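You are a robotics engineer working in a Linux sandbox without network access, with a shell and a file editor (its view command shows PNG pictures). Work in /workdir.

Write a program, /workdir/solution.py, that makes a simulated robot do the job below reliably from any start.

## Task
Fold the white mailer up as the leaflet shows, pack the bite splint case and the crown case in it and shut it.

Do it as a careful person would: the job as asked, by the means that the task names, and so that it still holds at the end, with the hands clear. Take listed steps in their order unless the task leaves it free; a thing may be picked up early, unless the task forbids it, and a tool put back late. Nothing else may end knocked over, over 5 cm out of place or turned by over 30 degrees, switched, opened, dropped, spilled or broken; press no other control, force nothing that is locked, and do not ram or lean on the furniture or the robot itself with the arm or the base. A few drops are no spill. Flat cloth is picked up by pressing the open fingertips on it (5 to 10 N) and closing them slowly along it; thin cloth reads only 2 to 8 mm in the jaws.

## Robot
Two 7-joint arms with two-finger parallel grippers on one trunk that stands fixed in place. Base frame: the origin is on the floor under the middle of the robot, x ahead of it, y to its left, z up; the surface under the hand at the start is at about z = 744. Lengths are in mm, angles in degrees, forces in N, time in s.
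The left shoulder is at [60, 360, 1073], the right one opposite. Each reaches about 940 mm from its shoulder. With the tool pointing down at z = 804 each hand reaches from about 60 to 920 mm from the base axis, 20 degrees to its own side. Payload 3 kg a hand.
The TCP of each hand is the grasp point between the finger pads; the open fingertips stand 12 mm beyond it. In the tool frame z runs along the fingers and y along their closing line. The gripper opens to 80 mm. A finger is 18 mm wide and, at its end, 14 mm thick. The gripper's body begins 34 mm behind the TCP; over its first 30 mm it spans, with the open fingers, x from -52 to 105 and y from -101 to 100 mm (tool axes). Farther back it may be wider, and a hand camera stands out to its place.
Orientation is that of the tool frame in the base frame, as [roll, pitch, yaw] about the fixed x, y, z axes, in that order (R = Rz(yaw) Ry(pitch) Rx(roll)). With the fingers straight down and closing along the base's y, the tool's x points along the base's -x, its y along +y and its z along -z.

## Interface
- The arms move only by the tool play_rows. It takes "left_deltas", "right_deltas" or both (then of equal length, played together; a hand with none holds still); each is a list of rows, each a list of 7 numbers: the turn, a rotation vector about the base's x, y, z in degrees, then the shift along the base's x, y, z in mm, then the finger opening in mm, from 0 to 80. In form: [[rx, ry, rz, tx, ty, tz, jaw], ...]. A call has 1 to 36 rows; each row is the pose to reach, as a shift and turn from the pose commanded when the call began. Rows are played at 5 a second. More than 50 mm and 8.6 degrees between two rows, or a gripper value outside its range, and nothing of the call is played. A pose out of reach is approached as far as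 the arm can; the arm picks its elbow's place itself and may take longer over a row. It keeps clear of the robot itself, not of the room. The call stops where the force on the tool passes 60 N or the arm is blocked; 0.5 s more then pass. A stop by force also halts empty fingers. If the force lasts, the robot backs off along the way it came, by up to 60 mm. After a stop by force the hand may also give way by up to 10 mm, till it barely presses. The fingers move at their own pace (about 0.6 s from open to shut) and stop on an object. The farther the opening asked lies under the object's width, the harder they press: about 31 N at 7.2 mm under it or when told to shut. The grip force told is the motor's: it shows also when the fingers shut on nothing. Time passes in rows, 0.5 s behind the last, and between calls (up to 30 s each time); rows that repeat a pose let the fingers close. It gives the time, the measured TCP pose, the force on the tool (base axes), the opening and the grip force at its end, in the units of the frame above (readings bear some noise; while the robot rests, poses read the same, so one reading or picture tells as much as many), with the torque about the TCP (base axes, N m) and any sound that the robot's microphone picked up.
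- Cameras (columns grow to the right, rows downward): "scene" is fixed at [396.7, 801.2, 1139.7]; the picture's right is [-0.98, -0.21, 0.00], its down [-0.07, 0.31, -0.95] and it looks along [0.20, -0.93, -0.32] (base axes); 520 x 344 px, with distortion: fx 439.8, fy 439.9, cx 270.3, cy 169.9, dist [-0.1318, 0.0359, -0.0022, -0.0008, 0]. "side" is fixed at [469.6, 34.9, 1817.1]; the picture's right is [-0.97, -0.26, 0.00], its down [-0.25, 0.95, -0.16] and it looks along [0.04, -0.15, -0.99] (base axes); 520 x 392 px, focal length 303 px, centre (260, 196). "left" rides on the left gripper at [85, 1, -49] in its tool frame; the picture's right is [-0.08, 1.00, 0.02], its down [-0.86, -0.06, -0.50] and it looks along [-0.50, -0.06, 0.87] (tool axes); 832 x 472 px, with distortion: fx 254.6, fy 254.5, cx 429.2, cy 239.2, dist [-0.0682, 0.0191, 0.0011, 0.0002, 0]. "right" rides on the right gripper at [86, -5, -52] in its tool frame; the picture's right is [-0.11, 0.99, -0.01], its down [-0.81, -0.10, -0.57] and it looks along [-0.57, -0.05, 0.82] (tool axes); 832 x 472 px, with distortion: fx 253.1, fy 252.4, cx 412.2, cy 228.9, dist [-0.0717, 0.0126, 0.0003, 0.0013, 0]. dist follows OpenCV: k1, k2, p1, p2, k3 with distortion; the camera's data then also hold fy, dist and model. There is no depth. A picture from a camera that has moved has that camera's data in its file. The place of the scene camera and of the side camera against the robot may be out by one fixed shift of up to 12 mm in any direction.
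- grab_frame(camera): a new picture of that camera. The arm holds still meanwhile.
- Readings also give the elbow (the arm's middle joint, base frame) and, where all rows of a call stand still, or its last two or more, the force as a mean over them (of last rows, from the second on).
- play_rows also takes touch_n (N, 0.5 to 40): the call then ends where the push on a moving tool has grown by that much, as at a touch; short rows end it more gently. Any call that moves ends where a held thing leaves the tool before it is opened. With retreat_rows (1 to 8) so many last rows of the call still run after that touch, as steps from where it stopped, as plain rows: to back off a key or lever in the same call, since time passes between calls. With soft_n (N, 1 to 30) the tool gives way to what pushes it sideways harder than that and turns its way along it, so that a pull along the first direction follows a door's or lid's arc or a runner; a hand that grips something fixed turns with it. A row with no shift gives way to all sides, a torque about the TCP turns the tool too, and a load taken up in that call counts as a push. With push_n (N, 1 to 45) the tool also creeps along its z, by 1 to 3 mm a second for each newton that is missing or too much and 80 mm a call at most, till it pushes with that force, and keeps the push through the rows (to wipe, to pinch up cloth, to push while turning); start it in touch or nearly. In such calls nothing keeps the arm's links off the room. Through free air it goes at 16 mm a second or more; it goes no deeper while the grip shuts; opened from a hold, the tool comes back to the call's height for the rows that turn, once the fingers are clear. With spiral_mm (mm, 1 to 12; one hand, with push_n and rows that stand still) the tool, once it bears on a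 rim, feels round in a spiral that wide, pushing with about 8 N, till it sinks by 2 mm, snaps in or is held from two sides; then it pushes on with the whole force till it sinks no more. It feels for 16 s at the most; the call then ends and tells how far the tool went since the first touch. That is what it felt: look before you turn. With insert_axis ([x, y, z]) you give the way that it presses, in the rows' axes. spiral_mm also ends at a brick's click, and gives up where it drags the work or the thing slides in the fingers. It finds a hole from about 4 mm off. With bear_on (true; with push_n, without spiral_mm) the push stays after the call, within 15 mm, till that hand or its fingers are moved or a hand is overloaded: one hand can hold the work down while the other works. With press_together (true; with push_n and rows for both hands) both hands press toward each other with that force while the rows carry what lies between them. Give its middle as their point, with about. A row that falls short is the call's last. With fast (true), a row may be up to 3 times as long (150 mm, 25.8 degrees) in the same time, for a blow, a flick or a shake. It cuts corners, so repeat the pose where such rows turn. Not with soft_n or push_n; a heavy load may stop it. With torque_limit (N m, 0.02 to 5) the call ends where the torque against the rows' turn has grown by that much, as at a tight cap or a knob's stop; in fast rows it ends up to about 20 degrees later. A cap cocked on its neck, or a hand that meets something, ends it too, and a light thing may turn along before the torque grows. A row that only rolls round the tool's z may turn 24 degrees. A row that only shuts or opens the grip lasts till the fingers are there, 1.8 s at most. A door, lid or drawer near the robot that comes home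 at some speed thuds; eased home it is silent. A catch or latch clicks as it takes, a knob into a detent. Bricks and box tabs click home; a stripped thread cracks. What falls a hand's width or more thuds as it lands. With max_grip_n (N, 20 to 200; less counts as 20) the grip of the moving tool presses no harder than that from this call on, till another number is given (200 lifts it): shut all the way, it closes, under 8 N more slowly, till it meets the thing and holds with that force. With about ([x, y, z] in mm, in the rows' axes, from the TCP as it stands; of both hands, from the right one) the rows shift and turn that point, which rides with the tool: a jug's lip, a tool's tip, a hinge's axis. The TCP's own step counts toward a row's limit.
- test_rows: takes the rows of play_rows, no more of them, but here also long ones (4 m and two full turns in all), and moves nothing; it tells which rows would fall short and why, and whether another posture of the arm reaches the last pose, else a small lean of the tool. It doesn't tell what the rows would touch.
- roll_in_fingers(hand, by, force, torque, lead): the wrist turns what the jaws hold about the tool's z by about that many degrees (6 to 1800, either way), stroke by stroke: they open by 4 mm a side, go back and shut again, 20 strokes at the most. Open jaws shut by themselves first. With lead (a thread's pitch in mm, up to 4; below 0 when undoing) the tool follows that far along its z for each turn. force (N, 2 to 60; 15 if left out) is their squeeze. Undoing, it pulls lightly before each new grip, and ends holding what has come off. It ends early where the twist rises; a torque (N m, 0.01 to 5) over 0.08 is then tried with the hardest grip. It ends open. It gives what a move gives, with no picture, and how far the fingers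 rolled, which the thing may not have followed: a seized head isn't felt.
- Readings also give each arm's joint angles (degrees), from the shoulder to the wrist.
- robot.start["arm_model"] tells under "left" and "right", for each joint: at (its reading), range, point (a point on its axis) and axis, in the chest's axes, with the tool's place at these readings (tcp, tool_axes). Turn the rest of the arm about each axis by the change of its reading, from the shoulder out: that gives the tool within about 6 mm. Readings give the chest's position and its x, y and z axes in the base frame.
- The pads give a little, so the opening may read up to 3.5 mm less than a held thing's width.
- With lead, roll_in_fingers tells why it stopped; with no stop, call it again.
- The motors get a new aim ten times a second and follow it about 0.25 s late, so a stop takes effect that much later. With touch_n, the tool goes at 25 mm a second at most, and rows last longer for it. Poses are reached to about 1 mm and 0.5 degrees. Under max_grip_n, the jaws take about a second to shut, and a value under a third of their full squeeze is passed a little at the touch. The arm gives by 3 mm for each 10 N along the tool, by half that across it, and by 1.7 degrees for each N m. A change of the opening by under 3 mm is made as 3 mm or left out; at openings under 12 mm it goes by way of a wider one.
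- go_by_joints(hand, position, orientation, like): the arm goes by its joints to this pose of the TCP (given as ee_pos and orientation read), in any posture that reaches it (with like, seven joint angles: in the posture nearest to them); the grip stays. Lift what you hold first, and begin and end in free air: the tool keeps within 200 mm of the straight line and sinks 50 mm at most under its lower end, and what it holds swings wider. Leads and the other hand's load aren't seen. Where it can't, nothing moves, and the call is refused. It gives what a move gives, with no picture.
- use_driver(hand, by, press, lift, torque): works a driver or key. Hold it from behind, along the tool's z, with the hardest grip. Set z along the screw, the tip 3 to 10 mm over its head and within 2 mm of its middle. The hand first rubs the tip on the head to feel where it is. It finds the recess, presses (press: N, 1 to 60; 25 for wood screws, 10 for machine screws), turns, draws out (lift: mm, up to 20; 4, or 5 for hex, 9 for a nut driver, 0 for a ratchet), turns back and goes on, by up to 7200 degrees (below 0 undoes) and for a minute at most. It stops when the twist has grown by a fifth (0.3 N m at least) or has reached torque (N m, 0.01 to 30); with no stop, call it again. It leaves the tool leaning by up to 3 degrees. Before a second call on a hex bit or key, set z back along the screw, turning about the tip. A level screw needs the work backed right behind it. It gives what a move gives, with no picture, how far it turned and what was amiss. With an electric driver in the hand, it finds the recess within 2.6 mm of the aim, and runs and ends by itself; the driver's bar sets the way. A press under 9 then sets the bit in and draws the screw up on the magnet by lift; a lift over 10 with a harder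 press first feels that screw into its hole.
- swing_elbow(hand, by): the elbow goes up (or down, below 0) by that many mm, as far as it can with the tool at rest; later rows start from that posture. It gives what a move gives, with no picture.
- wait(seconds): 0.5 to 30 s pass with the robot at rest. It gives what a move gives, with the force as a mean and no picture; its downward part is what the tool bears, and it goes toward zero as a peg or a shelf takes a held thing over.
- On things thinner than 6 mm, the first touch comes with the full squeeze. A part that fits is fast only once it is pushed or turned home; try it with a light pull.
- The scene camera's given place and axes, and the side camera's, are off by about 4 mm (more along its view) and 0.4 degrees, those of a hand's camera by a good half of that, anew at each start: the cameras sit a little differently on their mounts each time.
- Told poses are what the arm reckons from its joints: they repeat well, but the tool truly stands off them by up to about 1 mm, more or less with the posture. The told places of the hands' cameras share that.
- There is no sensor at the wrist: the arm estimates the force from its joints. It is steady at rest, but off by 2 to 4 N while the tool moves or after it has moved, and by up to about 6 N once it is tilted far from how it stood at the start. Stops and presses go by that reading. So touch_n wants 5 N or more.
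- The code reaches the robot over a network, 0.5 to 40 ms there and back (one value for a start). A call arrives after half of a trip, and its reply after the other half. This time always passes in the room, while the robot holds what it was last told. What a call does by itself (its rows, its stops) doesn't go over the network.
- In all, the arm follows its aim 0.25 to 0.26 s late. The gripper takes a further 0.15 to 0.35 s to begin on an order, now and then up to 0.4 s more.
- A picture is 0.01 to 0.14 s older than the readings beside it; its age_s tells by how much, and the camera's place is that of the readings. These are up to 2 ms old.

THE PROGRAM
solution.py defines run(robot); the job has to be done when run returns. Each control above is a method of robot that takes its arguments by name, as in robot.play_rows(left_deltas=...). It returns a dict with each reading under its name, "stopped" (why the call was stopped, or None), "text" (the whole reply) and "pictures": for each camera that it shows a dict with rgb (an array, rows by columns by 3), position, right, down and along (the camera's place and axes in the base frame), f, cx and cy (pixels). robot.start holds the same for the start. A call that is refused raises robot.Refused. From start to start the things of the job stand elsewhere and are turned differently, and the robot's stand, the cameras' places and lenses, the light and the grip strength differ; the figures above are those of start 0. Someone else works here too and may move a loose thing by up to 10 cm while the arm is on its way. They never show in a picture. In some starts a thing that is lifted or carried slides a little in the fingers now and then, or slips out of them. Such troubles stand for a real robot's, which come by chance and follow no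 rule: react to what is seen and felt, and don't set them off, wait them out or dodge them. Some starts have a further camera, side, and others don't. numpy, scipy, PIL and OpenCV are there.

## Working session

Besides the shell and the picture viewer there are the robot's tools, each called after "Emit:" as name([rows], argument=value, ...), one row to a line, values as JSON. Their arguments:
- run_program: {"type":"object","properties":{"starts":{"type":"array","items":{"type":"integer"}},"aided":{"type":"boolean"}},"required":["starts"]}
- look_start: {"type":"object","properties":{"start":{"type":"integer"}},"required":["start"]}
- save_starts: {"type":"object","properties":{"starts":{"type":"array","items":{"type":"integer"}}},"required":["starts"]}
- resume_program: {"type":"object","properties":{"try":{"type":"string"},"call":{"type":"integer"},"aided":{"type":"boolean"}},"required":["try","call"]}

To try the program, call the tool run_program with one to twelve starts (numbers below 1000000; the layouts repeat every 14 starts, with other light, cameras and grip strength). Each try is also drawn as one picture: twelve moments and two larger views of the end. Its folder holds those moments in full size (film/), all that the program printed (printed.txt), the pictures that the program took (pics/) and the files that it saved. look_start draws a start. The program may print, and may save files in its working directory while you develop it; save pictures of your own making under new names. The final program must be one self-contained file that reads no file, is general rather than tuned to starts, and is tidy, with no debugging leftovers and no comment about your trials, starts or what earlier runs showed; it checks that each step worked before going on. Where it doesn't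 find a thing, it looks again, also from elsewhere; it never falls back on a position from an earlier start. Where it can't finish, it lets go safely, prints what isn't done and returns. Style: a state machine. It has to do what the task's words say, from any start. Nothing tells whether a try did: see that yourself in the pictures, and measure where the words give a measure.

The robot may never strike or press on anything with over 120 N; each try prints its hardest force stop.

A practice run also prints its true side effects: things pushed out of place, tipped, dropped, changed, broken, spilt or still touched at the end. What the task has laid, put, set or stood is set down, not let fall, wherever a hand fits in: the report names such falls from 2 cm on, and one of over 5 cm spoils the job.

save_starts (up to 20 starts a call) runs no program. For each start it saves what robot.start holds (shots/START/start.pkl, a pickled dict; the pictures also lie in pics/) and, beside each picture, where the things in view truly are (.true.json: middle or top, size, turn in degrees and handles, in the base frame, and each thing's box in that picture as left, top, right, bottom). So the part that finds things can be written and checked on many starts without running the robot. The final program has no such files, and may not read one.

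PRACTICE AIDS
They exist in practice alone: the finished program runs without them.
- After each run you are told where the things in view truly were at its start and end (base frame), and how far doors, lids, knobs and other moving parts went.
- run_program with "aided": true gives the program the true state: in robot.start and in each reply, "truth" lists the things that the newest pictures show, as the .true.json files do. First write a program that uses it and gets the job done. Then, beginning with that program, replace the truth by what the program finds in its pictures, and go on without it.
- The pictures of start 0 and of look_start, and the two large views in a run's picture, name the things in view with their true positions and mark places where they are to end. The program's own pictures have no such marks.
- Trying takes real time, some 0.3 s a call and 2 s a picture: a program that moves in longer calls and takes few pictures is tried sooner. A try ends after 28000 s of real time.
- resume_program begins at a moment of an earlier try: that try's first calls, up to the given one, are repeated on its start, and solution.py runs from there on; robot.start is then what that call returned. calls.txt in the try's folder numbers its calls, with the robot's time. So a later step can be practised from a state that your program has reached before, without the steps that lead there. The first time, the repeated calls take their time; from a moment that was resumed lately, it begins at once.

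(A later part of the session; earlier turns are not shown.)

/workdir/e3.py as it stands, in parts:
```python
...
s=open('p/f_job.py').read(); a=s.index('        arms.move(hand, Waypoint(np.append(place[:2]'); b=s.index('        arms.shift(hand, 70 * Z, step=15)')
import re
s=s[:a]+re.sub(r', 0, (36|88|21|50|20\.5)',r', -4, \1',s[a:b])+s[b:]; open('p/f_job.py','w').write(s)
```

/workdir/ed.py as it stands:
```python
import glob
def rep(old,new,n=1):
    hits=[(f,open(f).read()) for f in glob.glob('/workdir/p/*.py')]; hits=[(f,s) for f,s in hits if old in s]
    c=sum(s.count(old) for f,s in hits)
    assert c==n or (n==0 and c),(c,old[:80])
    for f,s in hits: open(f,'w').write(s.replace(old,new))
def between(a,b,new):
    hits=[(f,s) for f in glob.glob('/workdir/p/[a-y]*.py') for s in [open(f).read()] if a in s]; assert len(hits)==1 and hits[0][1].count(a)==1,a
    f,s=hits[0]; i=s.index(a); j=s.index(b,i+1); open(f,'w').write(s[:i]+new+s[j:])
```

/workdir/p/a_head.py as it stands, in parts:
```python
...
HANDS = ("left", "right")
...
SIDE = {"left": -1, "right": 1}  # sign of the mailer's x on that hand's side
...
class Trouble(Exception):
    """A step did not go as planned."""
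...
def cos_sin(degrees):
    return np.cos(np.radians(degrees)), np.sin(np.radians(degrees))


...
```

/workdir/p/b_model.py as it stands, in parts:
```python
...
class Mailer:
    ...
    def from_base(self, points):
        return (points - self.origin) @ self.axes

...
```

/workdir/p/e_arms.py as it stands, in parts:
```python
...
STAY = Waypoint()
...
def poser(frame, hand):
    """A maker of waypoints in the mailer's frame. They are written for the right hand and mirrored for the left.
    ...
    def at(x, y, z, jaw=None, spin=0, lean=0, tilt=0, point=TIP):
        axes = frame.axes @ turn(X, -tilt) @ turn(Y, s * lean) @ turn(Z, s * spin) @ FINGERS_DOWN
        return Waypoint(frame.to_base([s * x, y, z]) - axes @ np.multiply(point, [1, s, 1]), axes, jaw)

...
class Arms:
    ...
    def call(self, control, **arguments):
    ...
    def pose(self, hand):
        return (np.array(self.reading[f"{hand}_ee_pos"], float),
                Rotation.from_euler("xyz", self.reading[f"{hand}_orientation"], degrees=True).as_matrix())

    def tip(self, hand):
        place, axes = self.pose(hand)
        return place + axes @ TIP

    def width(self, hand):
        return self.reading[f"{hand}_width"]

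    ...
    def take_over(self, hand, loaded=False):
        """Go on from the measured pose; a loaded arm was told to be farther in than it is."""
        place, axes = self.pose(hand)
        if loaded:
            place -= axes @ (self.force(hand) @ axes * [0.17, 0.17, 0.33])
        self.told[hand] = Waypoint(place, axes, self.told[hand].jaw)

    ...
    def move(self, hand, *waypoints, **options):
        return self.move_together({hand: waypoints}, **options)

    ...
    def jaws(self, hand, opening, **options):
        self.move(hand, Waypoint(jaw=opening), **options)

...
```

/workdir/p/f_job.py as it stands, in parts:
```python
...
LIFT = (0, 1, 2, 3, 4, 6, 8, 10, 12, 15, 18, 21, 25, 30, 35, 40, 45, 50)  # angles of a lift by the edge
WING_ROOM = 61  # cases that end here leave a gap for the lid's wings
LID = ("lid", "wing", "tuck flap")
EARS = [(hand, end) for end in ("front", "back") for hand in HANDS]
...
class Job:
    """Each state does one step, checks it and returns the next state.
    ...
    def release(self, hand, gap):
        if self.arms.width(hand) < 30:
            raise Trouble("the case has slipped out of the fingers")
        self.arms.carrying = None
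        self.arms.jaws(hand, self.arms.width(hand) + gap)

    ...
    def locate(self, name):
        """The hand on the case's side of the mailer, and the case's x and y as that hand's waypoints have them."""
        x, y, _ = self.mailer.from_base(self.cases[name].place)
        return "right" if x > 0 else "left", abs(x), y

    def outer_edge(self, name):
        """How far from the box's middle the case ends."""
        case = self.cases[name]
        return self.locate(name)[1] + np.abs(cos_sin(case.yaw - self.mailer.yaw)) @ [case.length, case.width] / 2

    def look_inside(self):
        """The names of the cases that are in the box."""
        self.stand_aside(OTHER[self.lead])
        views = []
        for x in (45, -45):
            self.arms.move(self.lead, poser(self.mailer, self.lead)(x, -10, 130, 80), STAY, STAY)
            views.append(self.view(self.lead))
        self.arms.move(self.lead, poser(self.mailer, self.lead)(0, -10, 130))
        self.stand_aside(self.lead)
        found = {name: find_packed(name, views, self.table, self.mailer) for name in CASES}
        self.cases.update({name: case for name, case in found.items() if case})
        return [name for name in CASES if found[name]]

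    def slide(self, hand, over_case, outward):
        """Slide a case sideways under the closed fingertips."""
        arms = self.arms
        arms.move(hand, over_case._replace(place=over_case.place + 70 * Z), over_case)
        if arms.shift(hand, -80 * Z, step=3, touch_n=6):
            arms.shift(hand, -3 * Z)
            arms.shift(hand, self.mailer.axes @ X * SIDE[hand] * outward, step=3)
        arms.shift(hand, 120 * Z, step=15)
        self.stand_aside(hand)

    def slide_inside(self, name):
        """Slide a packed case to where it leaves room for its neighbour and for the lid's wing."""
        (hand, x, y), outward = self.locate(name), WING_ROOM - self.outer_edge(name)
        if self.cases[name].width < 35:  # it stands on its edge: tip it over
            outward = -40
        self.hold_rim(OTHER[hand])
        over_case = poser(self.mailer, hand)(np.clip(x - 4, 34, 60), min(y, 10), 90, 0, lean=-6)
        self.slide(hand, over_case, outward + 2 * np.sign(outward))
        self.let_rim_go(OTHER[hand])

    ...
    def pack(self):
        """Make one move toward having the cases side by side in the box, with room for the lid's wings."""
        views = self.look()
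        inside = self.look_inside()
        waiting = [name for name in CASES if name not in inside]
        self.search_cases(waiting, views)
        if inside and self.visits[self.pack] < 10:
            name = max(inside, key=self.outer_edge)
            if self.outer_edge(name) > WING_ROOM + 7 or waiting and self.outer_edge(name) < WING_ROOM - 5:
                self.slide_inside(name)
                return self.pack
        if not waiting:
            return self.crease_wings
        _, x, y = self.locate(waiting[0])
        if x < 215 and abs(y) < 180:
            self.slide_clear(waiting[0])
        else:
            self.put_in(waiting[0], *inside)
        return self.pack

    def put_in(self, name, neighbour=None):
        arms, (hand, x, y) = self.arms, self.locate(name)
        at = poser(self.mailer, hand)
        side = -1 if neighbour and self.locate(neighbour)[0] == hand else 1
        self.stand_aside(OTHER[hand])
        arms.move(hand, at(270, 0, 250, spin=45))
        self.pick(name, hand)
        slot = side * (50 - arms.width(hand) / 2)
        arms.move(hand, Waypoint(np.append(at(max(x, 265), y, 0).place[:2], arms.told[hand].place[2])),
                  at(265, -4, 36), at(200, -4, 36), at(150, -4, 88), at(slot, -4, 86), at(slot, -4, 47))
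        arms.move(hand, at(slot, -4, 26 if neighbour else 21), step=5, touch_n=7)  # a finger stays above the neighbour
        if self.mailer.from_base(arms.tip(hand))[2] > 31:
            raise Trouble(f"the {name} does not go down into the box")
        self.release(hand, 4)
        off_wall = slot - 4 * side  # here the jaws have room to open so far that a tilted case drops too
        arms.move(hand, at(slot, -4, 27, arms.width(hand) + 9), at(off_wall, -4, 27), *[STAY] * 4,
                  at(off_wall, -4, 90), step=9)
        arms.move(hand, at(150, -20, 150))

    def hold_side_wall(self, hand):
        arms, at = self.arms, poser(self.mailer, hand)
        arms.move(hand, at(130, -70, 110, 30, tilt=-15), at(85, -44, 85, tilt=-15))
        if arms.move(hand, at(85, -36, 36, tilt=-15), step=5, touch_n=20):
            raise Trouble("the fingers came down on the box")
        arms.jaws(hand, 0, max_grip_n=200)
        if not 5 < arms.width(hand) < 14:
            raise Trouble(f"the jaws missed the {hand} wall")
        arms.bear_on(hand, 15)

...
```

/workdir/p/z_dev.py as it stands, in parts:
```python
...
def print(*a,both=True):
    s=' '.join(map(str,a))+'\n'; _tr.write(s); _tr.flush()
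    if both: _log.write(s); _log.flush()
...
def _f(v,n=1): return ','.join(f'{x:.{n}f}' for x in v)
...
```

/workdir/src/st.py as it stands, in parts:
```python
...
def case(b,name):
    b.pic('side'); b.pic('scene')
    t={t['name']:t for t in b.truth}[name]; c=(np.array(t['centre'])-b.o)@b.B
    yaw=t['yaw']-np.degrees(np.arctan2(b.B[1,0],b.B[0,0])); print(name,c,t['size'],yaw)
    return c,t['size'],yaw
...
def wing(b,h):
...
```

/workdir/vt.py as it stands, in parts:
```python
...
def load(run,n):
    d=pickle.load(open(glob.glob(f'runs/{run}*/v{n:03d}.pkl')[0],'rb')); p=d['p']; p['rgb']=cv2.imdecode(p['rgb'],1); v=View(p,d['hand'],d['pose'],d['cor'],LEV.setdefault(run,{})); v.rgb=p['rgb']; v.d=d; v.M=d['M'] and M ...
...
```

```bash
cd /workdir && grep -n "== pack\|NOTE" runs/088_start111/log.txt | cut -c1-150 | tail -12; N=$(grep -m1 "== pack" runs/088_start111/log.txt | awk '{print $4}'); ./ts $((N+18)) $((N+34)) 088_start111 | cut -c1-150; grep -B6 -A3 "blocked" runs/088_start69/log.txt | cut -c1-170 | head -30
```

```text
35:  NOTE 259 roll_over:1225 stopped in row 8 (right hand): the held thing left the tool; the commanded pose is now the measured one
36:  NOTE 265 press_tabs_home:1243 stopped in row 9 (right hand): the held thing left the tool; the commanded pose is now the measured one
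37:  NOTE 272 press_tabs_home:1243 heard: click, click
42:  NOTE 315 press_tabs_home:1243 heard: click, click
45:== pack call 324 t752
47:== pack call 351 t790
55:== pack call 379 t816
59:  NOTE 393 overviews:777 heard: thud
61:  NOTE 396 overviews:777 heard: thud
65:== pack call 407 t842
72:== pack call 435 t866
79:== pack call 463 t891
343 pick:875 |l -237.4,216.4,31.1 F -0,0,-2 w80.0 |  @-0.3,0.4,-0.5 y0.1
344 pick:876 |l -237.5,216.3,8.7 F -1,1,-2 w80.0 |  @-0.3,0.4,-0.5 y0.1
345 pick:878 |l -237.3,216.1,8.6 F -1,1,-2 w51.8 |  @-0.3,0.4,-0.5 y0.1
346 pick:882 |l -237.4,216.0,37.0 F -0,1,-3 w51.8 |  @-0.3,0.4,-0.5 y0.1
347 put_in:1332 |l -24.1,-4.3,47.5 F 1,-0,-1 w51.8 |  @-0.3,0.4,-0.5 y0.1
348 put_in:1334 |l -23.7,-4.5,20.5 F -0,0,-2 w51.8 |  @-0.3,0.4,-0.5 y0.1
349 release:889 |l -23.7,-4.5,20.5 F -1,0,-2 w55.8 |  @-0.3,0.4,-0.5 y0.1
350 put_in:1339 |l -20.5,-4.0,90.0 F -0,1,-3 w64.8 |  @-1.3,0.4,-0.5 y0.1
351 put_in:1341 |l -149.7,-20.4,149.7 F -0,1,-2 w64.8 |  @-1.3,0.4,-0.5 y0.1
== pack call 351 t790
look 354 moved -1.4,0.0 -0.2 L 1340 @0.1,0.4,-0.5 y0.3 
355 stand_aside:1395 |l -270.0,-20.1,219.1 F 1,1,-4 w64.8 |  @0.1,0.4,-0.5 y0.3
356 look_inside:1268 |r 45.2,-10.0,129.9 F -1,-2,1 w80.0 |  @0.1,0.4,-0.5 y0.3
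358 look_inside:1268 |r -45.1,-10.2,130.2 F -2,-2,-1 w80.0 |  @0.1,0.4,-0.5 y0.3
== survey call 61 t118
== arrange call 67 t123
  plan 60 590,-60,735 from 590,-60,735 -90 @0.3,1.0,-0.7 y0.3 {}
== calibrate call 67 t123
== crease_ears call 93 t173
  look 98 moved 0.1,0.0 -0.0 L 1275 @0.5,1.0,-0.7 y0.2 
  NOTE 108 crease_ear:1038 stopped in row 35 (left hand): the arm was blocked (hand on something outside); the commanded pose is now the measured one
  NOTE 109 crease_ear:1038 stopped in row 1 (left hand): the arm was blocked (hand on something outside); the commanded pose is now the measured one
  NOTE 110 crease_ear:1038 stopped in row 1 (left hand): the arm was blocked (hand on something outside); the commanded pose is now the measured one
crease ears: stopped in row 1 (left hand): the arm was blocked (hand on something outside); the commanded pose is now the measured one
== crease_ears call 119 t234
  look 126 moved -0.3,0.0 -0.0 L 1260 @0.8,1.0,-0.7 y0.2 LFe=83
  look 146 moved 0.4,-0.0 -0.0 L 1445 @0.3,1.1,-0.7 y0.2 LFe=83 RFe=94
```

```bash
cd /workdir && cat > /tmp/t.py <<'E'
import pickle,glob,sys,cv2,numpy as np
from scipy.spatial.transform import Rotation
ims=[]
for f in sorted(glob.glob('runs/088_start111/v3[4-9]*.pkl')):
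    d=pickle.load(open(f,'rb'))
    if d['hand']!='left': continue
    for k,t in d['truth'].items():
        if 'splint' in k:
            p,R=d['pose']; print(f[-8:],k in d['fresh'],t['centre'],t['yaw'],t['tilt'],'in tool',np.round((np.array(t['centre'])-p)@R,1), 'toolyaw',round(np.degrees(np.arctan2(R[1,0],R[0,0]))))
    if len(ims)<4: ims.append(cv2.imdecode(d['p']['rgb'],1)[:,:,::-1])
cv2.imwrite('v/a.png',np.hstack([cv2.resize(i,None,fx=.7,fy=.7) for i in ims[1:3]]))
E
python /tmp/t.py | cut -c1-200; ./ts 104 112 088_start69 | cut -c1-170; sed -n '/def crease_ear(/,/def raise_front/p' p/f_job.py | tail -42
```

```text
v340.pkl True [778.0, 179.0, 745.0] 54.0 0 in tool [ -1.4   0.  105.9] toolyaw -126
v342.pkl True [778.0, 179.0, 745.0] 54.0 0 in tool [-2.2 -0.6 45.8] toolyaw -126
v353.pkl True [475.0, 83.0, 998.0] -60.0 2 in tool [-1.2  6.1  9.3] toolyaw 120
v363.pkl True [582.0, 237.0, 1106.0] 1.0 1 in tool [-2.2  7.1 10.6] toolyaw 180
v366.pkl True [402.0, 236.0, 1106.0] 1.0 1 in tool [-2.2  6.  10.1] toolyaw 180
v369.pkl True [582.0, 406.0, 1106.0] 1.0 1 in tool [-2.   6.5 10.3] toolyaw 180
v372.pkl True [402.0, 406.0, 1106.0] 1.0 1 in tool [-2.4  6.1 10.2] toolyaw 180
v375.pkl True [582.0, 156.0, 1106.0] 1.0 0 in tool [-2.4  6.6 10.3] toolyaw 180
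v378.pkl True [402.0, 156.0, 1106.0] 1.0 0 in tool [-2.6  5.7 10.4] toolyaw 180
v381.pkl True [476.0, 84.0, 997.0] -59.0 0 in tool [-1.9  7.  10. ] toolyaw 120
v391.pkl True [583.0, 237.0, 1105.0] 1.0 0 in tool [-2.5  6.8 10.6] toolyaw -180
v394.pkl True [309.0, 441.0, 198.0] -11.0 130 in tool [ 89.2 201.9 919.6] toolyaw -180
v397.pkl True [409.0, 1038.0, 5.0] 96.0 0 in tool [ 170.1  626.4 1117.5] toolyaw 180
104 crease_ear:1034 |l -129.2,-84.2,32.5 F -3,-1,-1 w0.0 |r 36.7,-88.3,5.3 F 11,-10,28 w24.1 | LFe=52 @0.5,1.0,-0.7 y0.2
105 crease_ear:1035 |l -129.2,-84.1,32.5 F -2,-1,-1 w0.0 |r 36.7,-88.3,5.3 F 10,-10,29 w24.1 | LFe=52 @0.5,1.0,-0.7 y0.2
106 crease_ear:1036 |l -156.7,-84.8,38.7 F 2,-1,-2 w0.0 |r 36.7,-88.3,5.3 F 10,-9,28 w24.1 | LFe=26 @0.5,1.0,-0.7 y0.2
107 crease_ear:1037 |l -147.2,-84.3,8.2 F 0,-2,-0 w0.0 |r 36.7,-88.3,5.3 F 10,-10,29 w24.1 | LFe=26 @0.5,1.0,-0.7 y0.2
NOTE 108 crease_ear:1038 stopped in row 35 (left hand): the arm was blocked (hand on something outside)
108 crease_ear:1038 |l -64.4,-84.5,17.9 F -1,-1,-1 w0.0 |r 36.6,-88.3,5.3 F 10,-9,28 w24.1 | LFe=148 @0.5,1.0,-0.7 y0.2
NOTE 109 crease_ear:1038 stopped in row 1 (left hand): the arm was blocked (hand on something outside)
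109 crease_ear:1038 |l -63.9,-84.5,17.5 F -1,-2,-0 w0.0 |r 36.6,-88.3,5.3 F 11,-9,28 w24.1 | LFe=149 @0.5,1.0,-0.7 y0.2
NOTE 110 crease_ear:1038 stopped in row 1 (left hand): the arm was blocked (hand on something outside)
110 crease_ear:1038 |l -63.7,-84.2,17.7 F -0,-1,-1 w0.0 |r 36.6,-88.3,5.3 F 10,-9,28 w24.1 | LFe=149 @0.5,1.0,-0.7 y0.2
crease ears: stopped in row 1 (left hand): the arm was blocked (hand on something outside)
111 withdraw:837 |l -63.4,-84.0,16.9 F -1,-2,-0 w0.0 |r 36.6,-88.3,5.3 F 10,-9,28 w24.1 | LFe=150 @0.5,1.0,-0.7 y0.2
112 withdraw:840 |l -63.6,-84.0,28.1 F -1,-2,-1 w0.0 |r 36.6,-88.3,5.3 F 11,-10,29 w24.1 | LFe=136 @0.5,1.0,-0.7 y0.2
        arms.bear_on(hand, 30)

    def crank(self, hand, wall, first_tilt, last_tilt):
        """Pinch an upright ear and use it as a crank to stand its wall up; ends holding it.

        The wrist can't turn all the way with the wall, so it takes a new grip on the way.
        """
        arms, way = self.arms, 1 if wall == "back wall" else -1

        def on_ear(angle, jaw=0, up=-1.0):
            c, s = cos_sin(angle)
            return poser(self.mailer, hand)(85, way * (56.5 + 41 * (c - s)), 1.5 + 41 * (c + s) + up, jaw,
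                                            tilt=way * max(last_tilt, first_tilt + start - angle), point=(0, 0, 3))

        start = self.look_at_wall(wall)
        self.hold_side_flap(OTHER[hand])
        for _ in range(6):
            end = min(start + first_tilt - last_tilt, 75)
            arms.move(hand, on_ear(start, 30, up=95), on_ear(start, 30, up=45))
            arms.move(hand, on_ear(start, 30, up=0), step=10)
            arms.jaws(hand, 0, max_grip_n=20)
            arms.wait(0.5)
            if 1 < arms.width(hand) < 6:
                arms.move(hand, *[on_ear(angle) for angle in np.linspace(start, end, 16)])
                if end > 60:
                    break
                arms.wait(SETTING_TIME)
            self.let_ear_go(hand)
            start = self.look_at_wall(wall, [hand], most=int(0.8 * end))
        else:
            raise Trouble(f"the {wall} does not come up")
        arms.move(hand, *[on_ear(angle) for angle in np.linspace(end, 90.5, 10)], push_n=20)
        arms.wait(SETTING_TIME)
        arms.ease_off(OTHER[hand])
        arms.shift(OTHER[hand], 120 * Z)
        self.mailer = self.mailer.bent(wall, 90)

    def let_ear_go(self, hand):
        self.arms.jaws(hand, 16)
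        self.arms.shift(hand, 90 * Z, step=15)

    def raise_front_wall(self):
```

View /workdir/v/a.png

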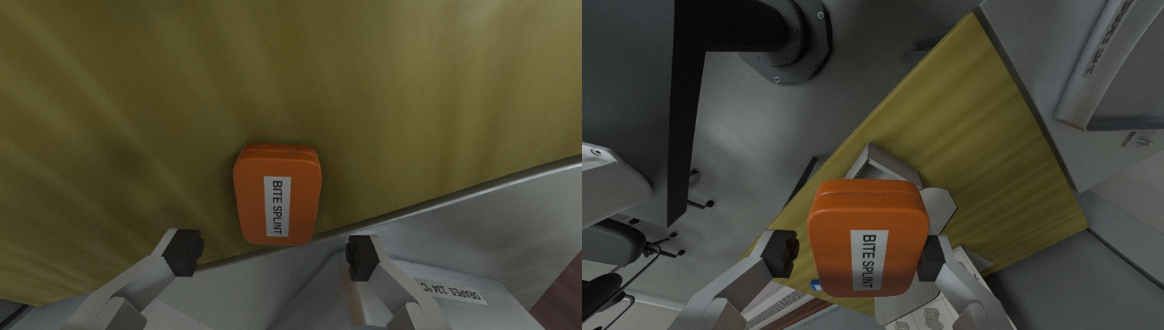

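```bash
cd /workdir && cat mk; cat p/z_dev.py | cut -c1-220 | head -90; sed -n '/def crease_ear(/,/def hold_side_flap/p' p/f_job.py | tail -50
```

```text
#!/usr/bin/env python3
"""mk [final] [stop=STATE] [resume=RUN:CALL]"""
import sys,glob,pickle,py_compile,os
os.chdir('/workdir'); a=dict(x.split('=') for x in sys.argv[1:] if '=' in x)
s=''.join(open(f).read() for f in sorted(glob.glob('p/[a-y]_*.py')))
if 'final' not in sys.argv:
    R=None
    if 'resume' in a:
        r,n=a['resume'].split(':'); R=pickle.load(open(glob.glob(f'runs/{r}*/s{int(n):03d}.pkl')[0],'rb'))
        if 'state' in a: R['state']=a['state']
    s+=open('p/z_dev.py').read()+f"\nSTOP={a.get('stop')!r}\nRESUME={R!r}\n"+(open(a['add']).read() if 'add' in a else '')
open('solution.py','w').write(s); py_compile.compile('solution.py',doraise=True)


# ======== development layer (not part of the final program)
import pickle as _pk, sys as _sys, json as _js, builtins as _bi, traceback as _tb
_log=open('log.txt','w'); _tr=open('trace.txt','w'); D=dict(truth={},n=0,job=None,pic=0,fresh=set())
def print(*a,both=True):
    s=' '.join(map(str,a))+'\n'; _tr.write(s); _tr.flush()
    if both: _log.write(s); _log.flush()
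SH={'front wall':'F','back wall':'B','lid':'lid','tuck flap':'tuck','left lid wing':'Lw','right lid wing':'Rw','left front ear':'LFe','right front ear':'RFe','left back ear':'LBe','right back ear':'RBe','left outer wall'
def _f(v,n=1): return ','.join(f'{x:.{n}f}' for x in v)
def _angles():
    T=D['truth']; return ' '.join(f"{v}={T['white mailer '+k]['now']:.0f}" for k,v in SH.items() if 'white mailer '+k in D['fresh'] and abs(T['white mailer '+k]['now'])>1.5 and (abs(T['white mailer '+k]['now']-90)>1.5 or
def _err():
    M=D['job'].mailer; m=D['truth'].get('white mailer')
    if M is None or m is None or 'white mailer' not in D['fresh']: return ''
    return f"@{_f(M.from_base(np.array(m['centre']))-[0,0,1.5])} y{wrap(m['yaw']-M.yaw):.1f}"+(f" TILT{m['tilt']}" if m['tilt'] else '')
def _wrap(cls,name):
    def deco(f):
        old=getattr(cls,name)
        def new(s,*a,**k): return f(old,s,*a,**k)
        new.__name__=name; setattr(cls,name,new)
    return deco
@_wrap(Arms,'call')
def _(old,s,control,**k):
    r=old(s,control,**k); D['n']+=1
    if r.get('truth'): D['truth'].update({t['name']:t for t in r['truth']}); D['fresh']={t['name'] for t in r['truth']}
    K=tuple(h+x for h in HANDS for x in ('_ee_pos','_orientation','_contact_force','_mean force','_still pressing','_torque','_width','_finger_force','_joint angles','_elbow',' joints allow'))+('time_s','chest','stops so
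    if control!='grab_frame':
        fr=_sys._getframe()
        while fr and not isinstance(fr.f_locals.get('self'),Job): fr=fr.f_back
        where=f'{fr.f_code.co_name}:{fr.f_lineno}' if fr else '?'
        for l in r['text'].split('\n'):
            if l and not l.startswith(K): print('  NOTE',D['n'],where,l[:170],both='touch_n' not in k or 'reach' in l or 'held' in l)
        M=D['job'].mailer
        if M: print(' ',D['n'],where,*[f"|{h[0]} {_f(M.from_base(s.tip(h)))} F {_f(s.force(h)@M.axes,0)} w{s.width(h):.1f} e{_f(np.array(s.reading[h+'_elbow'])[1:]*[-SIDE[h],1],0)} j{_f(np.array(s.reading[h+'_joint angle
    return r
@_wrap(Job,'view')
def _(old,s,hand):
    r=s.arms.call('grab_frame',camera=hand); p=r['pictures'][hand]; M=s.mailer
    _pk.dump(dict(p={**p,'rgb':cv2.imencode('.png',np.asarray(p['rgb']))[1]},hand=hand,pose=s.arms.pose(hand),cor=dict(s.corrections),truth=dict(D['truth']),fresh=D['fresh'],state=D.get('state'),M=M and (M.origin,M.yaw,M
    return View(p,hand,s.arms.pose(hand),s.corrections,s.colour_levels)
_refine=refine
def refine(*a,**k):
    r=_refine(*a,**k); D['agree']=r[1]; return r
@_wrap(Job,'look')
def _(old,s,*a,**k):
    M=s.mailer
    try: return old(s,*a,**k)
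    finally: print('  look',D['n'],'moved',_f(M.from_base(s.mailer.origin)[:2]),f'{wrap(s.mailer.yaw-M.yaw):.1f}','L',D.get('agree'),_err(),_angles())
@_wrap(Job,'measure')
def _(old,s,v,panel,*a):
    r=old(s,v,panel,*a); t=D['truth'].get('white mailer '+panel.replace('wing','lid wing')); print('  measure',panel,r,t and t['now'],both=bool(not t or abs(r-t['now'])>5)); return r
@_wrap(Job,'likeliest')
def _(old,s,views,P,shapes):
    r=old(s,views,P,shapes)
    print('  shape',P[0],r,[int(sum(v.misfit(Mailer(s.mailer.origin,s.mailer.yaw,s.mailer.angles|dict(zip(P,a))),s.table) for v in views)) for a in shapes.values()],_angles(),both=r not in('flat','rolled')); return r
_find_case=find_case
def find_case(name,*a):
    c=_find_case(name,*a); t=D['truth'].get(name)
    if c and t: print('  case',name[:5],'err',_f(c.place[:2]-t['centre'][:2]),f"y{wrap(c.yaw-t['yaw'],90):.0f}",_f(np.array([c.length,c.width])-t['size'][:2]),both=bool(np.linalg.norm(c.place[:2]-t['centre'][:2])>5))
    else: print('  case',name[:5],c and _f(c.place),both=not c)
    return c
_find_packed=find_packed
def find_packed(name,*a):
    c=_find_packed(name,*a); t=D['truth'].get(name); M=D['job'].mailer
    if c and t: print('  packed',name[:5],'at',_f(M.from_base(c.place)[:2]),'true',_f(M.from_base(np.array(t['centre']))),'tilt',t['tilt'],f"y{wrap(c.yaw-t['yaw'],90):.0f}",_f(np.array([c.length,c.width])-t['size'][:2]))
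    elif c: print('  packed',name[:5],'at',_f(M.from_base(c.place)[:2]),_f([c.length,c.width]))
    elif t and abs(M.from_base(np.array(t['centre']))[0])<215: print('  not packed',name[:5],'true',_f(M.from_base(np.array(t['centre']))),'tilt',t['tilt'])
    return c
_plan=plan_layout
def plan_layout(*a):
    p=_plan(*a); print('  plan',f'{p.cost:.0f}',_f(p.poses[-1].origin,0),'from',_f(p.poses[0].origin,0),round(p.poses[0].yaw),_err(),{k[:5]:_f(v[:2],0) for k,v in p.parking.items()}); return p
class _Stop(Exception): pass
def _state(old,s):
    D['state']=old.__name__; M=s.mailer
    print('==',old.__name__,'call',D['n'],f"t{s.arms.reading['time_s']:.0f}")
    _pk.dump(dict(state=old.__name__,n=D['n'],M=M and (M.origin.tolist(),float(M.yaw),M.angles),cor={h:v.tolist() for h,v in s.corrections.items()},table=s.table and (float(s.table.height),s.table.outline.tolist()),told=
    if old.__name__==STOP: raise _Stop
    return old(s)
for _n in 'survey arrange calibrate crease_ears lift_first_flap raise_front_wall raise_back_wall roll_first_side roll_second_side pack crease_wings crease_tuck_flap shut inspect'.split():
    if hasattr(Job,_n): _wrap(Job,_n)(_state)
def run(robot):
    j=D['job']=Job(robot)
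    if robot.start.get('truth'): D['truth']={t['name']:t for t in robot.start['truth']}
    if RESUME:
        R=RESUME; D['n']=R['n']; j.mailer=R['M'] and Mailer(*R['M']); j.corrections.update({h:np.array(v) for h,v in R['cor'].items()})
        if R['table']: j.table=Table.__new__(Table); j.table.height=R['table'][0]; j.table.outline=np.array(R['table'][1])
        j.arms.told={h:Waypoint(np.array(t[0]),np.array(t[1]),t[2]) for h,t in R['told'].items()}
        j.cases={k:Case(np.array(c[0]),*c[1:]) for k,c in R['cases'].items()}; vars(j).update(R['extra'])
        def first(): del j.survey; return getattr(j,R['state'])
    def crease_ear(self, hand, end):
        arms, helper, y = self.arms, OTHER[hand], 84 if end == "back" else -84
        at, helper_at = poser(self.mailer, hand), poser(self.mailer, helper)

        def underside(angle, along):
            c, s = cos_sin(angle)
            return 85 + along * c + 1.5 * s, y, 1.5 + along * s - 1.5 * c

        def on_wall(z, x=45):
            return helper_at(x, 1.05 * y, z, 24, spin=90, lean=18, point=(9, 0, 12))

        def at_edge(angle, along, lean=0, up=0.0):
            return at(*np.add(underside(angle, along), up * Z), 0, lean=lean, point=(0, 14, 12))

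        def behind(angle, along, up_finger=0, lean=20):
            return at(*underside(angle, along), 0, spin=90, lean=lean, point=(-9, 0, 12 - up_finger))

        arms.move_together({hand: [at_edge(0, 90, up=80)], helper: [on_wall(80, x=140)]})
        arms.move_together({hand: [at_edge(0, 62, up=70), at_edge(0, 62, up=15)],
                            helper: [on_wall(70), on_wall(15)]}, step=15)
        arms.move(helper, on_wall(CARD), step=4)
        arms.bear_on(helper, 30)
        if self.mailer.angles[f"{hand} {end} ear"] < 15:  # lift it by the friction of a finger pressed to its edge
            arms.move(hand, at_edge(0, 61, up=-0.7), at_edge(0, 46, up=-0.7), step=3)
            arms.move(hand, *[at_edge(angle, 46, lean=0.3 * angle) for angle in LIFT])
            arms.wait(5)
            arms.move(hand, at_edge(50, 58, lean=15), at_edge(35, 70, lean=10), step=5)
        arms.move(hand, behind(30, 70), behind(20, 60, 10))
        arms.move(hand, *[behind(angle, 51, 7.25 + angle / 8) for angle in (22, 30, 40, 50, 60, 70)],
                  *[behind(angle, 35) for angle in (*range(75, 150, 10), 152, 158)], step=4)
        arms.wait(SETTING_TIME)
        arms.move(hand, behind(130, 40), behind(110, 45), behind(90, 55), behind(80, 90), behind(45, 120, lean=0))
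        arms.move(helper, on_wall(70), on_wall(90, x=140))
        self.mailer = self.mailer.bent(f"{hand} {end} ear", 94)

    def look_at_wall(self, wall, hands=HANDS, most=66):
        """Find the mailer, and whether this wall still lies flat or how far it has sprung back."""
        views = self.look(hands, doubtful=(wall, "front ear") if wall == "front wall" else (wall, "back ear", *LID))
        if self.measure(views, wall, 0, most) < 11:
            self.mailer = self.mailer.bent(wall, 0)
        return self.mailer.angles[wall]

    def hold_side_flap(self, hand):
```

```bash
cd /workdir && tail -14 p/z_dev.py | cut -c1-250; sed -n '350,353p' runs/088_start111/calls.txt | cut -c1-150; cat > /tmp/add1.py <<'E'

def _rel(s,tag):
    s.arms.call('grab_frame',camera='left'); t=D['truth']['bite splint case']; p,R=s.arms.pose('left')
    print('REL',tag,_f((np.array(t['centre'])-p)@R),'box',_f(s.mailer.from_base(np.array(t['centre']))),'tilt',t['tilt'],'w',s.arms.width('left'))
def probe(s):
    arms=s.arms; at=poser(s.mailer,'left'); h='left'
    for k in HANDS: arms.take_over(k)
    _rel(s,'start')
    arms.move(h,at(24.1,-4,27,65),at(20,-4,27),*[STAY]*4,step=9); _rel(s,'open65')
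    arms.move(h,at(12,-4,27,80),*[STAY]*4,step=9); _rel(s,'open80')
    arms.move(h,at(12,-24,22),step=4); _rel(s,'front wall')
    arms.move(h,at(12,-34,22),step=4); _rel(s,'front wall2')
    arms.move(h,at(12,-42,22),step=4); _rel(s,'front wall3')
    arms.move(h,at(12,-42,40),step=4); _rel(s,'up')
Job.probe=probe
E
./mk resume=088_start111:324 state=probe add=/tmp/add1.py
```

```text
    j=D['job']=Job(robot)
    if robot.start.get('truth'): D['truth']={t['name']:t for t in robot.start['truth']}
    if RESUME:
        R=RESUME; D['n']=R['n']; j.mailer=R['M'] and Mailer(*R['M']); j.corrections.update({h:np.array(v) for h,v in R['cor'].items()})
        if R['table']: j.table=Table.__new__(Table); j.table.height=R['table'][0]; j.table.outline=np.array(R['table'][1])
        j.arms.told={h:Waypoint(np.array(t[0]),np.array(t[1]),t[2]) for h,t in R['told'].items()}
        j.cases={k:Case(np.array(c[0]),*c[1:]) for k,c in R['cases'].items()}; vars(j).update(R['extra'])
        def first(): del j.survey; return getattr(j,R['state'])
        j.survey=first
    try: j.run()
    except _Stop: pass
    except Exception: print(_tb.format_exc())
    M=j.mailer; T=D['truth']
    if M: print('END',f"t{j.arms.reading['time_s']:.0f}",_angles(),*[f"{n[:5]} {_f(M.from_base(np.array(T[n]['centre'])),0)} y{wrap(T[n]['yaw']-M.yaw,90):.0f}" for n in CASES if n in T])
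350 788.6 s play_rows
351 789.9 s play_rows
352 792.4 s play_rows
353 792.4 s grab_frame
```

Emit:
resume_program(try="088_start111", call=349, aided=true)

```text
start 111: the program ran to its end; ended at 794 s after 13 calls; force stops 0; side effects: none; picture: runs/089_start111/film.png
truly, at the start (base frame, mm): white mailer middle [667.0, -262.0, 736.0], turned 132.0 degrees; bite splint case middle [699.0, 62.0, 745.0], turned 54.0 degrees; white mailer inside top [664.0, -265.0, 738.0], turned 132.0 degrees; crown case middle [642.0, -532.0, 743.0], turned -54.0 degrees; white mailer right inner wall middle [541.0, -121.0, 736.0], turned to 0.0 degrees (shut 90.0, open 0.0); white mailer right wall top middle [563.0, -147.0, 736.0], turned to 0.0 degrees (shut 90.0, open 0.0); white mailer right front ear middle [658.0, -122.0, 736.0], turned to -0.0 degrees (shut 90.0, open 0.0); white mailer right outer wall middle [587.0, -173.0, 736.0], turned to -0.0 degrees (shut 90.0, open 0.0); white mailer right back ear middle [529.0, -238.0, 736.0], turned to 0.0 degrees (shut 90.0, open 0.0); white mailer front wall middle [732.0, -203.0, 736.0], turned to 0.0 degrees (shut 90.0, open 0.0); white mailer right lid wing middle [470.0, -304.0, 736.0], turned to 0.0 degrees (shut 90.0, open 0.0); white mailer back wall middle [602.0, -321.0, 736.0], turned to -0.0 degrees (shut 90.0, open 0.0)
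truly, at the end (base frame, mm): white mailer middle [555.0, -58.0, 736.0], turned -89.0 degrees; bite splint case middle [541.0, -48.0, 748.0], turned -1.0 degrees; white mailer inside top [559.0, -58.0, 738.0], turned -89.0 degrees; crown case middle [642.0, -532.0, 743.0], turned -54.0 degrees; white mailer front wall middle [499.0, -58.0, 767.0], turned to 89.5 degrees (shut 90.0, open 0.0); white mailer left front ear middle [523.0, 27.0, 767.0], turned to 89.5 degrees (shut 90.0, open 0.0); white mailer left inner wall middle [555.0, 24.0, 768.0], turned to 89.4 degrees (shut 90.0, open 0.0); white mailer left wall top middle [555.0, 28.0, 799.0], turned to 89.9 degrees (shut 90.0, open 0.0); white mailer left outer wall middle [555.0, 31.0, 768.0], turned to 89.6 degrees (shut 90.0, open 0.0); white mailer back wall middle [612.0, -57.0, 768.0], turned to 89.3 degrees (shut 90.0, open 0.0); white mailer right front ear middle [525.0, -143.0, 767.0], turned to 89.5 degrees (shut 90.0, open 0.0); white mailer right inner wall middle [556.0, -139.0, 768.0], turned to 90.6 degrees (shut 90.0, open 0.0); white mailer left back ear middle [586.0, 28.0, 767.0], turned to 89.5 degrees (shut 90.0, open 0.0); white mailer right wall top middle [556.0, -143.0, 799.0], turned to 88.8 degrees (shut 90.0, open 0.0); white mailer right outer wall middle [556.0, -146.0, 768.0], turned to 89.6 degrees (shut 90.0, open 0.0); white mailer lid middle [614.0, -57.0, 854.0], turned to -1.0 degrees (shut 90.0, open 0.0)
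truly, parts that move: white mailer right inner wall turns from 90 (shut) to 0 (open) degrees: 0 at the start, 0 to 137.4 on the way, 90.6 at the end; white mailer right wall top turns from 90 (shut) to 0 (open) degrees: 0 at the start, 0 to 90 on the way, 88.8 at the end; white mailer right front ear turns from 90 (shut) to 0 (open) degrees: -0 at the start, -0 to 156.9 on the way, 89.5 at the end; white mailer right outer wall turns from 90 (shut) to 0 (open) degrees: -0 at the start, -0 to 90.5 on the way, 89.6 at the end; white mailer right back ear turns from 90 (shut) to 0 (open) degrees: 0 at the start, 0 to 158.4 on the way, 89.5 at the end; white mailer front wall turns from 90 (shut) to 0 (open) degrees: 0 at the start, 0 to 92.4 on the way, 89.5 at the end; white mailer right lid wing turns from 90 (shut) to 0 (open) degrees: 0 at the start, -0.1 to 0.2 on the way, -0.1 at the end; white mailer back wall turns from 90 (shut) to 0 (open) degrees: -0 at the start, -0.2 to 89.3 on the way, 89.3 at the end
```

```bash
cd /workdir && cat $(ls -d runs/089*)/log.txt | cut -c1-200
```

```text
REL start -2.6,1.4,8.5 box -24.6,-1.6,24.0 tilt 3 w 55.8
REL open65 -2.1,6.7,9.5 box -26.6,-1.7,30.0 tilt 2 w 64.8
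REL open80 -2.2,14.3,9.5 box -26.6,-1.7,30.0 tilt 2 w 79.8
REL front wall -3.2,13.8,10.6 box -25.6,-20.6,24.0 tilt 1 w 79.8
REL front wall2 -16.0,-1.4,21.5 box -10.6,-17.6,13.0 tilt 0 w 79.8
REL front wall3 -24.0,-1.1,21.5 box -10.6,-17.6,13.0 tilt 0 w 79.8
REL up -24.1,-1.4,39.0 box -10.6,-17.6,13.0 tilt 0 w 79.8
Done: the mailer is folded, holds both cases and is shut.
END t794  bite  -11,-18,13 y-1 crown 473,84,8 y36
```

```bash
cd /workdir && cat > /tmp/e.py <<'E'
from ed import *
rep('''WING_ROOM = 61  # cases that end here leave a gap for the lid's wings
''','''WING_ROOM = 61  # cases that end at this x leave a gap for the lid's wings
FLAP_ROOM = -41  # and at this y for its tuck flap
''')
between('''    def outer_edge(self, name):''','''    def look_inside(self):''','''    def edges(self, name):
        """Where the case ends toward the nearer side wall and toward the front wall."""
        case, (_, x, y) = self.cases[name], self.locate(name)
        shares = np.abs(cos_sin(case.yaw - self.mailer.yaw)) / 2
        return x + shares @ [case.length, case.width], y - shares @ [case.width, case.length]

''')
rep('''    def slide(self, hand, over_case, outward):
        """Slide a case sideways under the closed fingertips."""''','''    def slide(self, hand, over_case, outward, backward=0):
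        """Slide a case under the closed fingertips."""''')
rep('''self.mailer.axes @ X * SIDE[hand] * outward, step=3)''','''self.mailer.axes @ [SIDE[hand] * outward, backward, 0], step=3)''')
rep('''for its neighbour and for the lid's wing."""
        (hand, x, y), outward = self.locate(name), WING_ROOM - self.outer_edge(name)
''','''for its neighbour and for the lid's flaps."""
        (hand, x, y), (outer, front) = self.locate(name), self.edges(name)
        outward, backward = WING_ROOM - outer, max(0, min(FLAP_ROOM - front, 8 - y))
''')
rep('''outward + 2 * np.sign(outward))''','''outward + 2 * np.sign(outward), backward)''')
rep('''with room for the lid's wings."""
        views''','''with room for the lid's flaps."""
        views''')
rep('''        if inside and self.visits[self.pack] < 10:
            name = max(inside, key=self.outer_edge)
            if self.outer_edge(name) > WING_ROOM + 7 or waiting and self.outer_edge(name) < WING_ROOM - 5:
                self.slide_inside(name)
                return self.pack
''','''        for name in inside:
            outer, front = self.edges(name)
            hinders = outer > WING_ROOM + 7 or front < FLAP_ROOM - 7 or waiting and outer < WING_ROOM - 5
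            if hinders and self.visits[self.pack] < 10:
                self.slide_inside(name)
                return self.pack
''')
between('''                  at(265, -4, 36), at(200, -4, 36), at(150''','''    def hold_side_wall''','''                  at(265, -4, 36), at(200, -4, 36), at(150, -4, 88), at(slot, -4, 86), at(slot, -4, 47))
        off_wall = slot - 4 * side  # here the jaws have room to open farther
        depth = 26 if neighbour else 21  # a finger stays above the neighbour
        for way_out in (-4, -42):  # a case that clings to a finger is wiped off on the front wall
            arms.move(hand, at(slot, -4, depth), step=5, touch_n=7)
            if self.mailer.from_base(arms.tip(hand))[2] > 31:
                raise Trouble(f"the {name} does not go down into the box")
            self.release(hand, 4)
            arms.move(hand, at(slot, -4, 27, arms.width(hand) + 9), at(off_wall, -4, 27), *[STAY] * 4,
                      at(off_wall, way_out, 27), at(off_wall, way_out, 40), at(slot, -4, 90), step=6)
            arms.jaws(hand, 0)
            if arms.width(hand) < 15:
                arms.move(hand, at(150, -20, 150, 80))
                return
            arms.carrying = hand
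        raise Trouble(f"the {name} does not leave the fingers")

''')
E
python /tmp/e.py && sed -n '/def edges/,/def look_inside/p;/def put_in/,/def hold_side_wall/p' p/f_job.py && ./mk resume=088_start111:324
```

```text
    def edges(self, name):
        """Where the case ends toward the nearer side wall and toward the front wall."""
        case, (_, x, y) = self.cases[name], self.locate(name)
        shares = np.abs(cos_sin(case.yaw - self.mailer.yaw)) / 2
        return x + shares @ [case.length, case.width], y - shares @ [case.width, case.length]

    def look_inside(self):
    def put_in(self, name, neighbour=None):
        arms, (hand, x, y) = self.arms, self.locate(name)
        at = poser(self.mailer, hand)
        side = -1 if neighbour and self.locate(neighbour)[0] == hand else 1
        self.stand_aside(OTHER[hand])
        arms.move(hand, at(270, 0, 250, spin=45))
        self.pick(name, hand)
        slot = side * (50 - arms.width(hand) / 2)
        arms.move(hand, Waypoint(np.append(at(max(x, 265), y, 0).place[:2], arms.told[hand].place[2])),
                  at(265, -4, 36), at(200, -4, 36), at(150, -4, 88), at(slot, -4, 86), at(slot, -4, 47))
        off_wall = slot - 4 * side  # here the jaws have room to open farther
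        depth = 26 if neighbour else 21  # a finger stays above the neighbour
        for way_out in (-4, -42):  # a case that clings to a finger is wiped off on the front wall
            arms.move(hand, at(slot, -4, depth), step=5, touch_n=7)
            if self.mailer.from_base(arms.tip(hand))[2] > 31:
                raise Trouble(f"the {name} does not go down into the box")
            self.release(hand, 4)
            arms.move(hand, at(slot, -4, 27, arms.width(hand) + 9), at(off_wall, -4, 27), *[STAY] * 4,
                      at(off_wall, way_out, 27), at(off_wall, way_out, 40), at(slot, -4, 90), step=6)
            arms.jaws(hand, 0)
            if arms.width(hand) < 15:
                arms.move(hand, at(150, -20, 150, 80))
                return
            arms.carrying = hand
        raise Trouble(f"the {name} does not leave the fingers")

    def hold_side_wall(self, hand):
```

Emit:
resume_program(try="088_start111", call=324, aided=true)

```text
start 111: the program ran to its end; ended at 1139 s after 197 calls; force stops 0; side effects: none; picture: runs/090_start111/film.png
truly, at the start (base frame, mm): white mailer middle [667.0, -262.0, 736.0], turned 132.0 degrees; bite splint case middle [699.0, 62.0, 745.0], turned 54.0 degrees; white mailer inside top [664.0, -265.0, 738.0], turned 132.0 degrees; crown case middle [642.0, -532.0, 743.0], turned -54.0 degrees; white mailer right inner wall middle [541.0, -121.0, 736.0], turned to 0.0 degrees (shut 90.0, open 0.0); white mailer right wall top middle [563.0, -147.0, 736.0], turned to 0.0 degrees (shut 90.0, open 0.0); white mailer right front ear middle [658.0, -122.0, 736.0], turned to -0.0 degrees (shut 90.0, open 0.0); white mailer right outer wall middle [587.0, -173.0, 736.0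], turned to -0.0 degrees (shut 90.0, open 0.0); white mailer right back ear middle [529.0, -238.0, 736.0], turned to 0.0 degrees (shut 90.0, open 0.0); white mailer front wall middle [732.0, -203.0, 736.0], turned to 0.0 degrees (shut 90.0, open 0.0); white mailer right lid wing middle [470.0, -304.0, 736.0], turned to 0.0 degrees (shut 90.0, open 0.0); white mailer back wall middle [602.0, -321.0, 736.0], turned to -0.0 degrees (shut 90.0, open 0.0)
truly, at the end (base frame, mm): white mailer middle [565.0, -59.0, 736.0], turned -90.0 degrees; bite splint case middle [563.0, -24.0, 748.0], turned 1.0 degrees; white mailer inside top [569.0, -59.0, 738.0], turned -90.0 degrees; crown case middle [562.0, -85.0, 746.0], turned 1.0 degrees; white mailer left wall top middle [565.0, 26.0, 799.0], turned to 91.3 degrees (shut 90.0, open 0.0); white mailer right wall top middle [566.0, -145.0, 799.0], turned to 91.0 degrees (shut 90.0, open 0.0); white mailer left front ear middle [533.0, 26.0, 767.0], turned to 89.5 degrees (shut 90.0, open 0.0); white mailer right front ear middle [534.0, -145.0, 767.0], turned to 89.5 degrees (shut 90.0, open 0.0); white mailer left lid wing middle [567.0, 17.0, 775.0], turned to 92.3 degrees (shut 90.0, open 0.0); white mailer left outer wall middle [565.0, 29.0, 768.0], turned to 89.6 degrees (shut 90.0, open 0.0); white mailer right lid wing middle [568.0, -134.0, 775.0], turned to 95.5 degrees (shut 90.0, open 0.0); white mailer right outer wall middle [566.0, -148.0, 768.0], turned to 89.6 degrees (shut 90.0, open 0.0); white mailer left inner wall middle [565.0, 22.0, 768.0], turned to 88.1 degrees (shut 90.0, open 0.0); white mailer right inner wall middle [566.0, -141.0, 768.0], turned to 88.3 degrees (shut 90.0, open 0.0); white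 mailer left back ear middle [596.0, 26.0, 766.0], turned to 89.5 degrees (shut 90.0, open 0.0); white mailer right back ear middle [597.0, -144.0, 766.0], turned to 89.5 degrees (shut 90.0, open 0.0)
truly, parts that move: white mailer right inner wall turns from 90 (shut) to 0 (open) degrees: 0 at the start, 0 to 137.4 on the way, 88.3 at the end; white mailer right wall top turns from 90 (shut) to 0 (open) degrees: 0 at the start, 0 to 92.2 on the way, 91 at the end; white mailer right front ear turns from 90 (shut) to 0 (open) degrees: -0 at the start, -0 to 156.9 on the way, 89.5 at the end; white mailer right outer wall turns from 90 (shut) to 0 (open) degrees: -0 at the start, -0 to 90.5 on the way, 89.6 at the end; white mailer right back ear turns from 90 (shut) to 0 (open) degrees: 0 at the start, 0 to 158.4 on the way, 89.5 at the end; white mailer front wall turns from 90 (shut) to 0 (open) degrees: 0 at the start, 0 to 92.4 on the way, 89.7 at the end; white mailer right lid wing turns from 90 (shut) to 0 (open) degrees: 0 at the start, -0.4 to 160.7 on the way, 95.5 at the end; white mailer back wall turns from 90 (shut) to 0 (open) degrees: -0 at the start, -0.2 to 91.2 on the way, 89.9 at the end
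```

```bash
cd /workdir && cat $(ls -d runs/090*)/log.txt | cut -c1-160; ./ts 324 460 090 | grep "put_in\|release" | cut -c1-130
```

```text
== pack call 324 t752
  look 327 moved 0.9,0.0 -0.1 L 1650 @-0.5,0.4,-0.5 y0.2 
== pack call 352 t791
  look 355 moved -1.2,-0.1 -0.1 L 1650 @-0.3,0.4,-0.5 y0.3 
  packed bite  at -23.4,0.6 true -23.3,-0.7,13.0 tilt 0 y1 1.3,0.8
== pack call 375 t834
  look 378 moved -1.9,1.0 0.1 L 1670 @-0.4,0.4,-0.5 y0.2 
  packed bite  at -35.1,-0.3 true -35.4,-1.7,13.0 tilt 0 y-0 0.9,0.4
  case crown None
== pack call 413 t889
  look 416 moved 2.0,-0.5 0.5 L 1650 @-0.4,-0.1,-0.5 y-0.3 
  packed bite  at -34.8,-0.4 true -35.4,-1.9,13.0 tilt 0 y-1 1.3,2.2
  packed crown at 24.5,-2.2 true 24.6,-2.2,11.0 tilt 0 y-0 1.9,1.4
== crease_wings call 423 t902
  look 426 moved -0.3,-0.4 0.0 L 1505 @-0.1,0.3,-0.5 y-0.3 
== crease_wings call 443 t950
  look 446 moved -0.0,0.8 -0.2 L 1550 @-0.0,0.5,-0.5 y-0.2 Lw=92
  measure left wing 74.0 92.4
== crease_wings call 463 t999
  look 466 moved 1.3,4.0 0.8 L 1625 @-0.3,0.5,-0.5 y0.0 Lw=92 Rw=96 Li=88
  measure left wing 74.0 92.3
  measure right wing 76.0 95.6
== crease_tuck_flap call 466 t1002
  look 469 moved -0.0,0.0 -0.0 L 1815 @-0.3,0.4,-0.5 y0.0 Lw=92 Rw=96 Li=88
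== shut call 488 t1058
  look 491 moved 0.0,0.8 -0.2 L 1770 @-0.3,-0.4,-0.5 y0.2 tuck=48 Lw=92 Rw=96 Li=88 Ri=88
  look 497 moved -0.8,-0.3 -0.0 L 755 @0.5,-0.1,-0.5 y0.3 tuck=48 Lw=92 Rw=96 Rt=92 Ri=88
== inspect call 514 t1127
  look 518 moved 1.3,0.7 -0.4 L 1710 @-0.7,0.2,-0.5 y-0.3 lid=91 Lw=92 Rw=96 Li=88 Ri=88
  shape lid shut [219, 1325, 468, 1082, 1633, 2148, 2630, 2375] Lw=92 Rw=96 Li=88 Ri=88
Done: the mailer is folded, holds both cases and is shut.
END t1139 Lw=92 Rw=96 Li=88 Ri=88 bite  -36,-2,13 y1 crown 25,-3,11 y1
336 put_in:1333 |l -270.0,0.4,250.8 F 0,-1,-0 w71.2 |  @-0.5,0.4,-0.5 y0.2
347 put_in:1336 |l -24.1,-3.6,46.9 F 0,-1,-1 w51.8 |  @-0.5,0.4,-0.5 y0.2
348 put_in:1341 |l -23.6,-3.4,21.6 F -1,-0,-3 w51.8 |  @-0.5,0.4,-0.5 y0.2
349 release:890 |l -23.7,-3.5,21.5 F -1,-0,-3 w55.8 |  @-0.5,0.4,-0.5 y0.2
350 put_in:1345 |l -24.0,-3.6,90.5 F -1,0,-1 w64.8 |  @-1.5,0.4,-0.5 y0.2
351 put_in:1347 |l -24.1,-3.7,90.3 F -1,-0,-1 w0.0 |  @-1.5,0.4,-0.5 y0.2
352 put_in:1349 |l -150.0,-20.2,150.2 F 1,2,-2 w80.0 |  @-1.5,0.4,-0.5 y0.2
393 put_in:1333 |r 270.4,0.2,250.5 F -0,1,-0 w80.0 |  @-0.4,0.4,-0.5 y0.2
408 put_in:1336 |r 26.0,-3.6,47.1 F 0,0,-1 w49.2 |  @-0.4,0.4,-0.5 y0.2
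409 put_in:1341 |r 26.1,-4.3,26.6 F -1,-1,0 w49.2 |  @-0.4,0.4,-0.5 y0.2
410 release:890 |r 26.2,-4.3,26.5 F -1,-1,0 w53.2 |  @0.6,0.4,-0.5 y0.2
411 put_in:1345 |r 26.2,-4.5,89.3 F -1,0,1 w62.2 |  @1.6,-0.6,-0.5 y0.2
412 put_in:1347 |r 26.1,-4.5,89.4 F -1,0,1 w0.0 |  @1.6,-0.6,-0.5 y0.2
413 put_in:1349 |r 149.7,-20.3,149.6 F 1,-2,-0 w80.0 |  @1.6,-0.6,-0.5 y0.2
```

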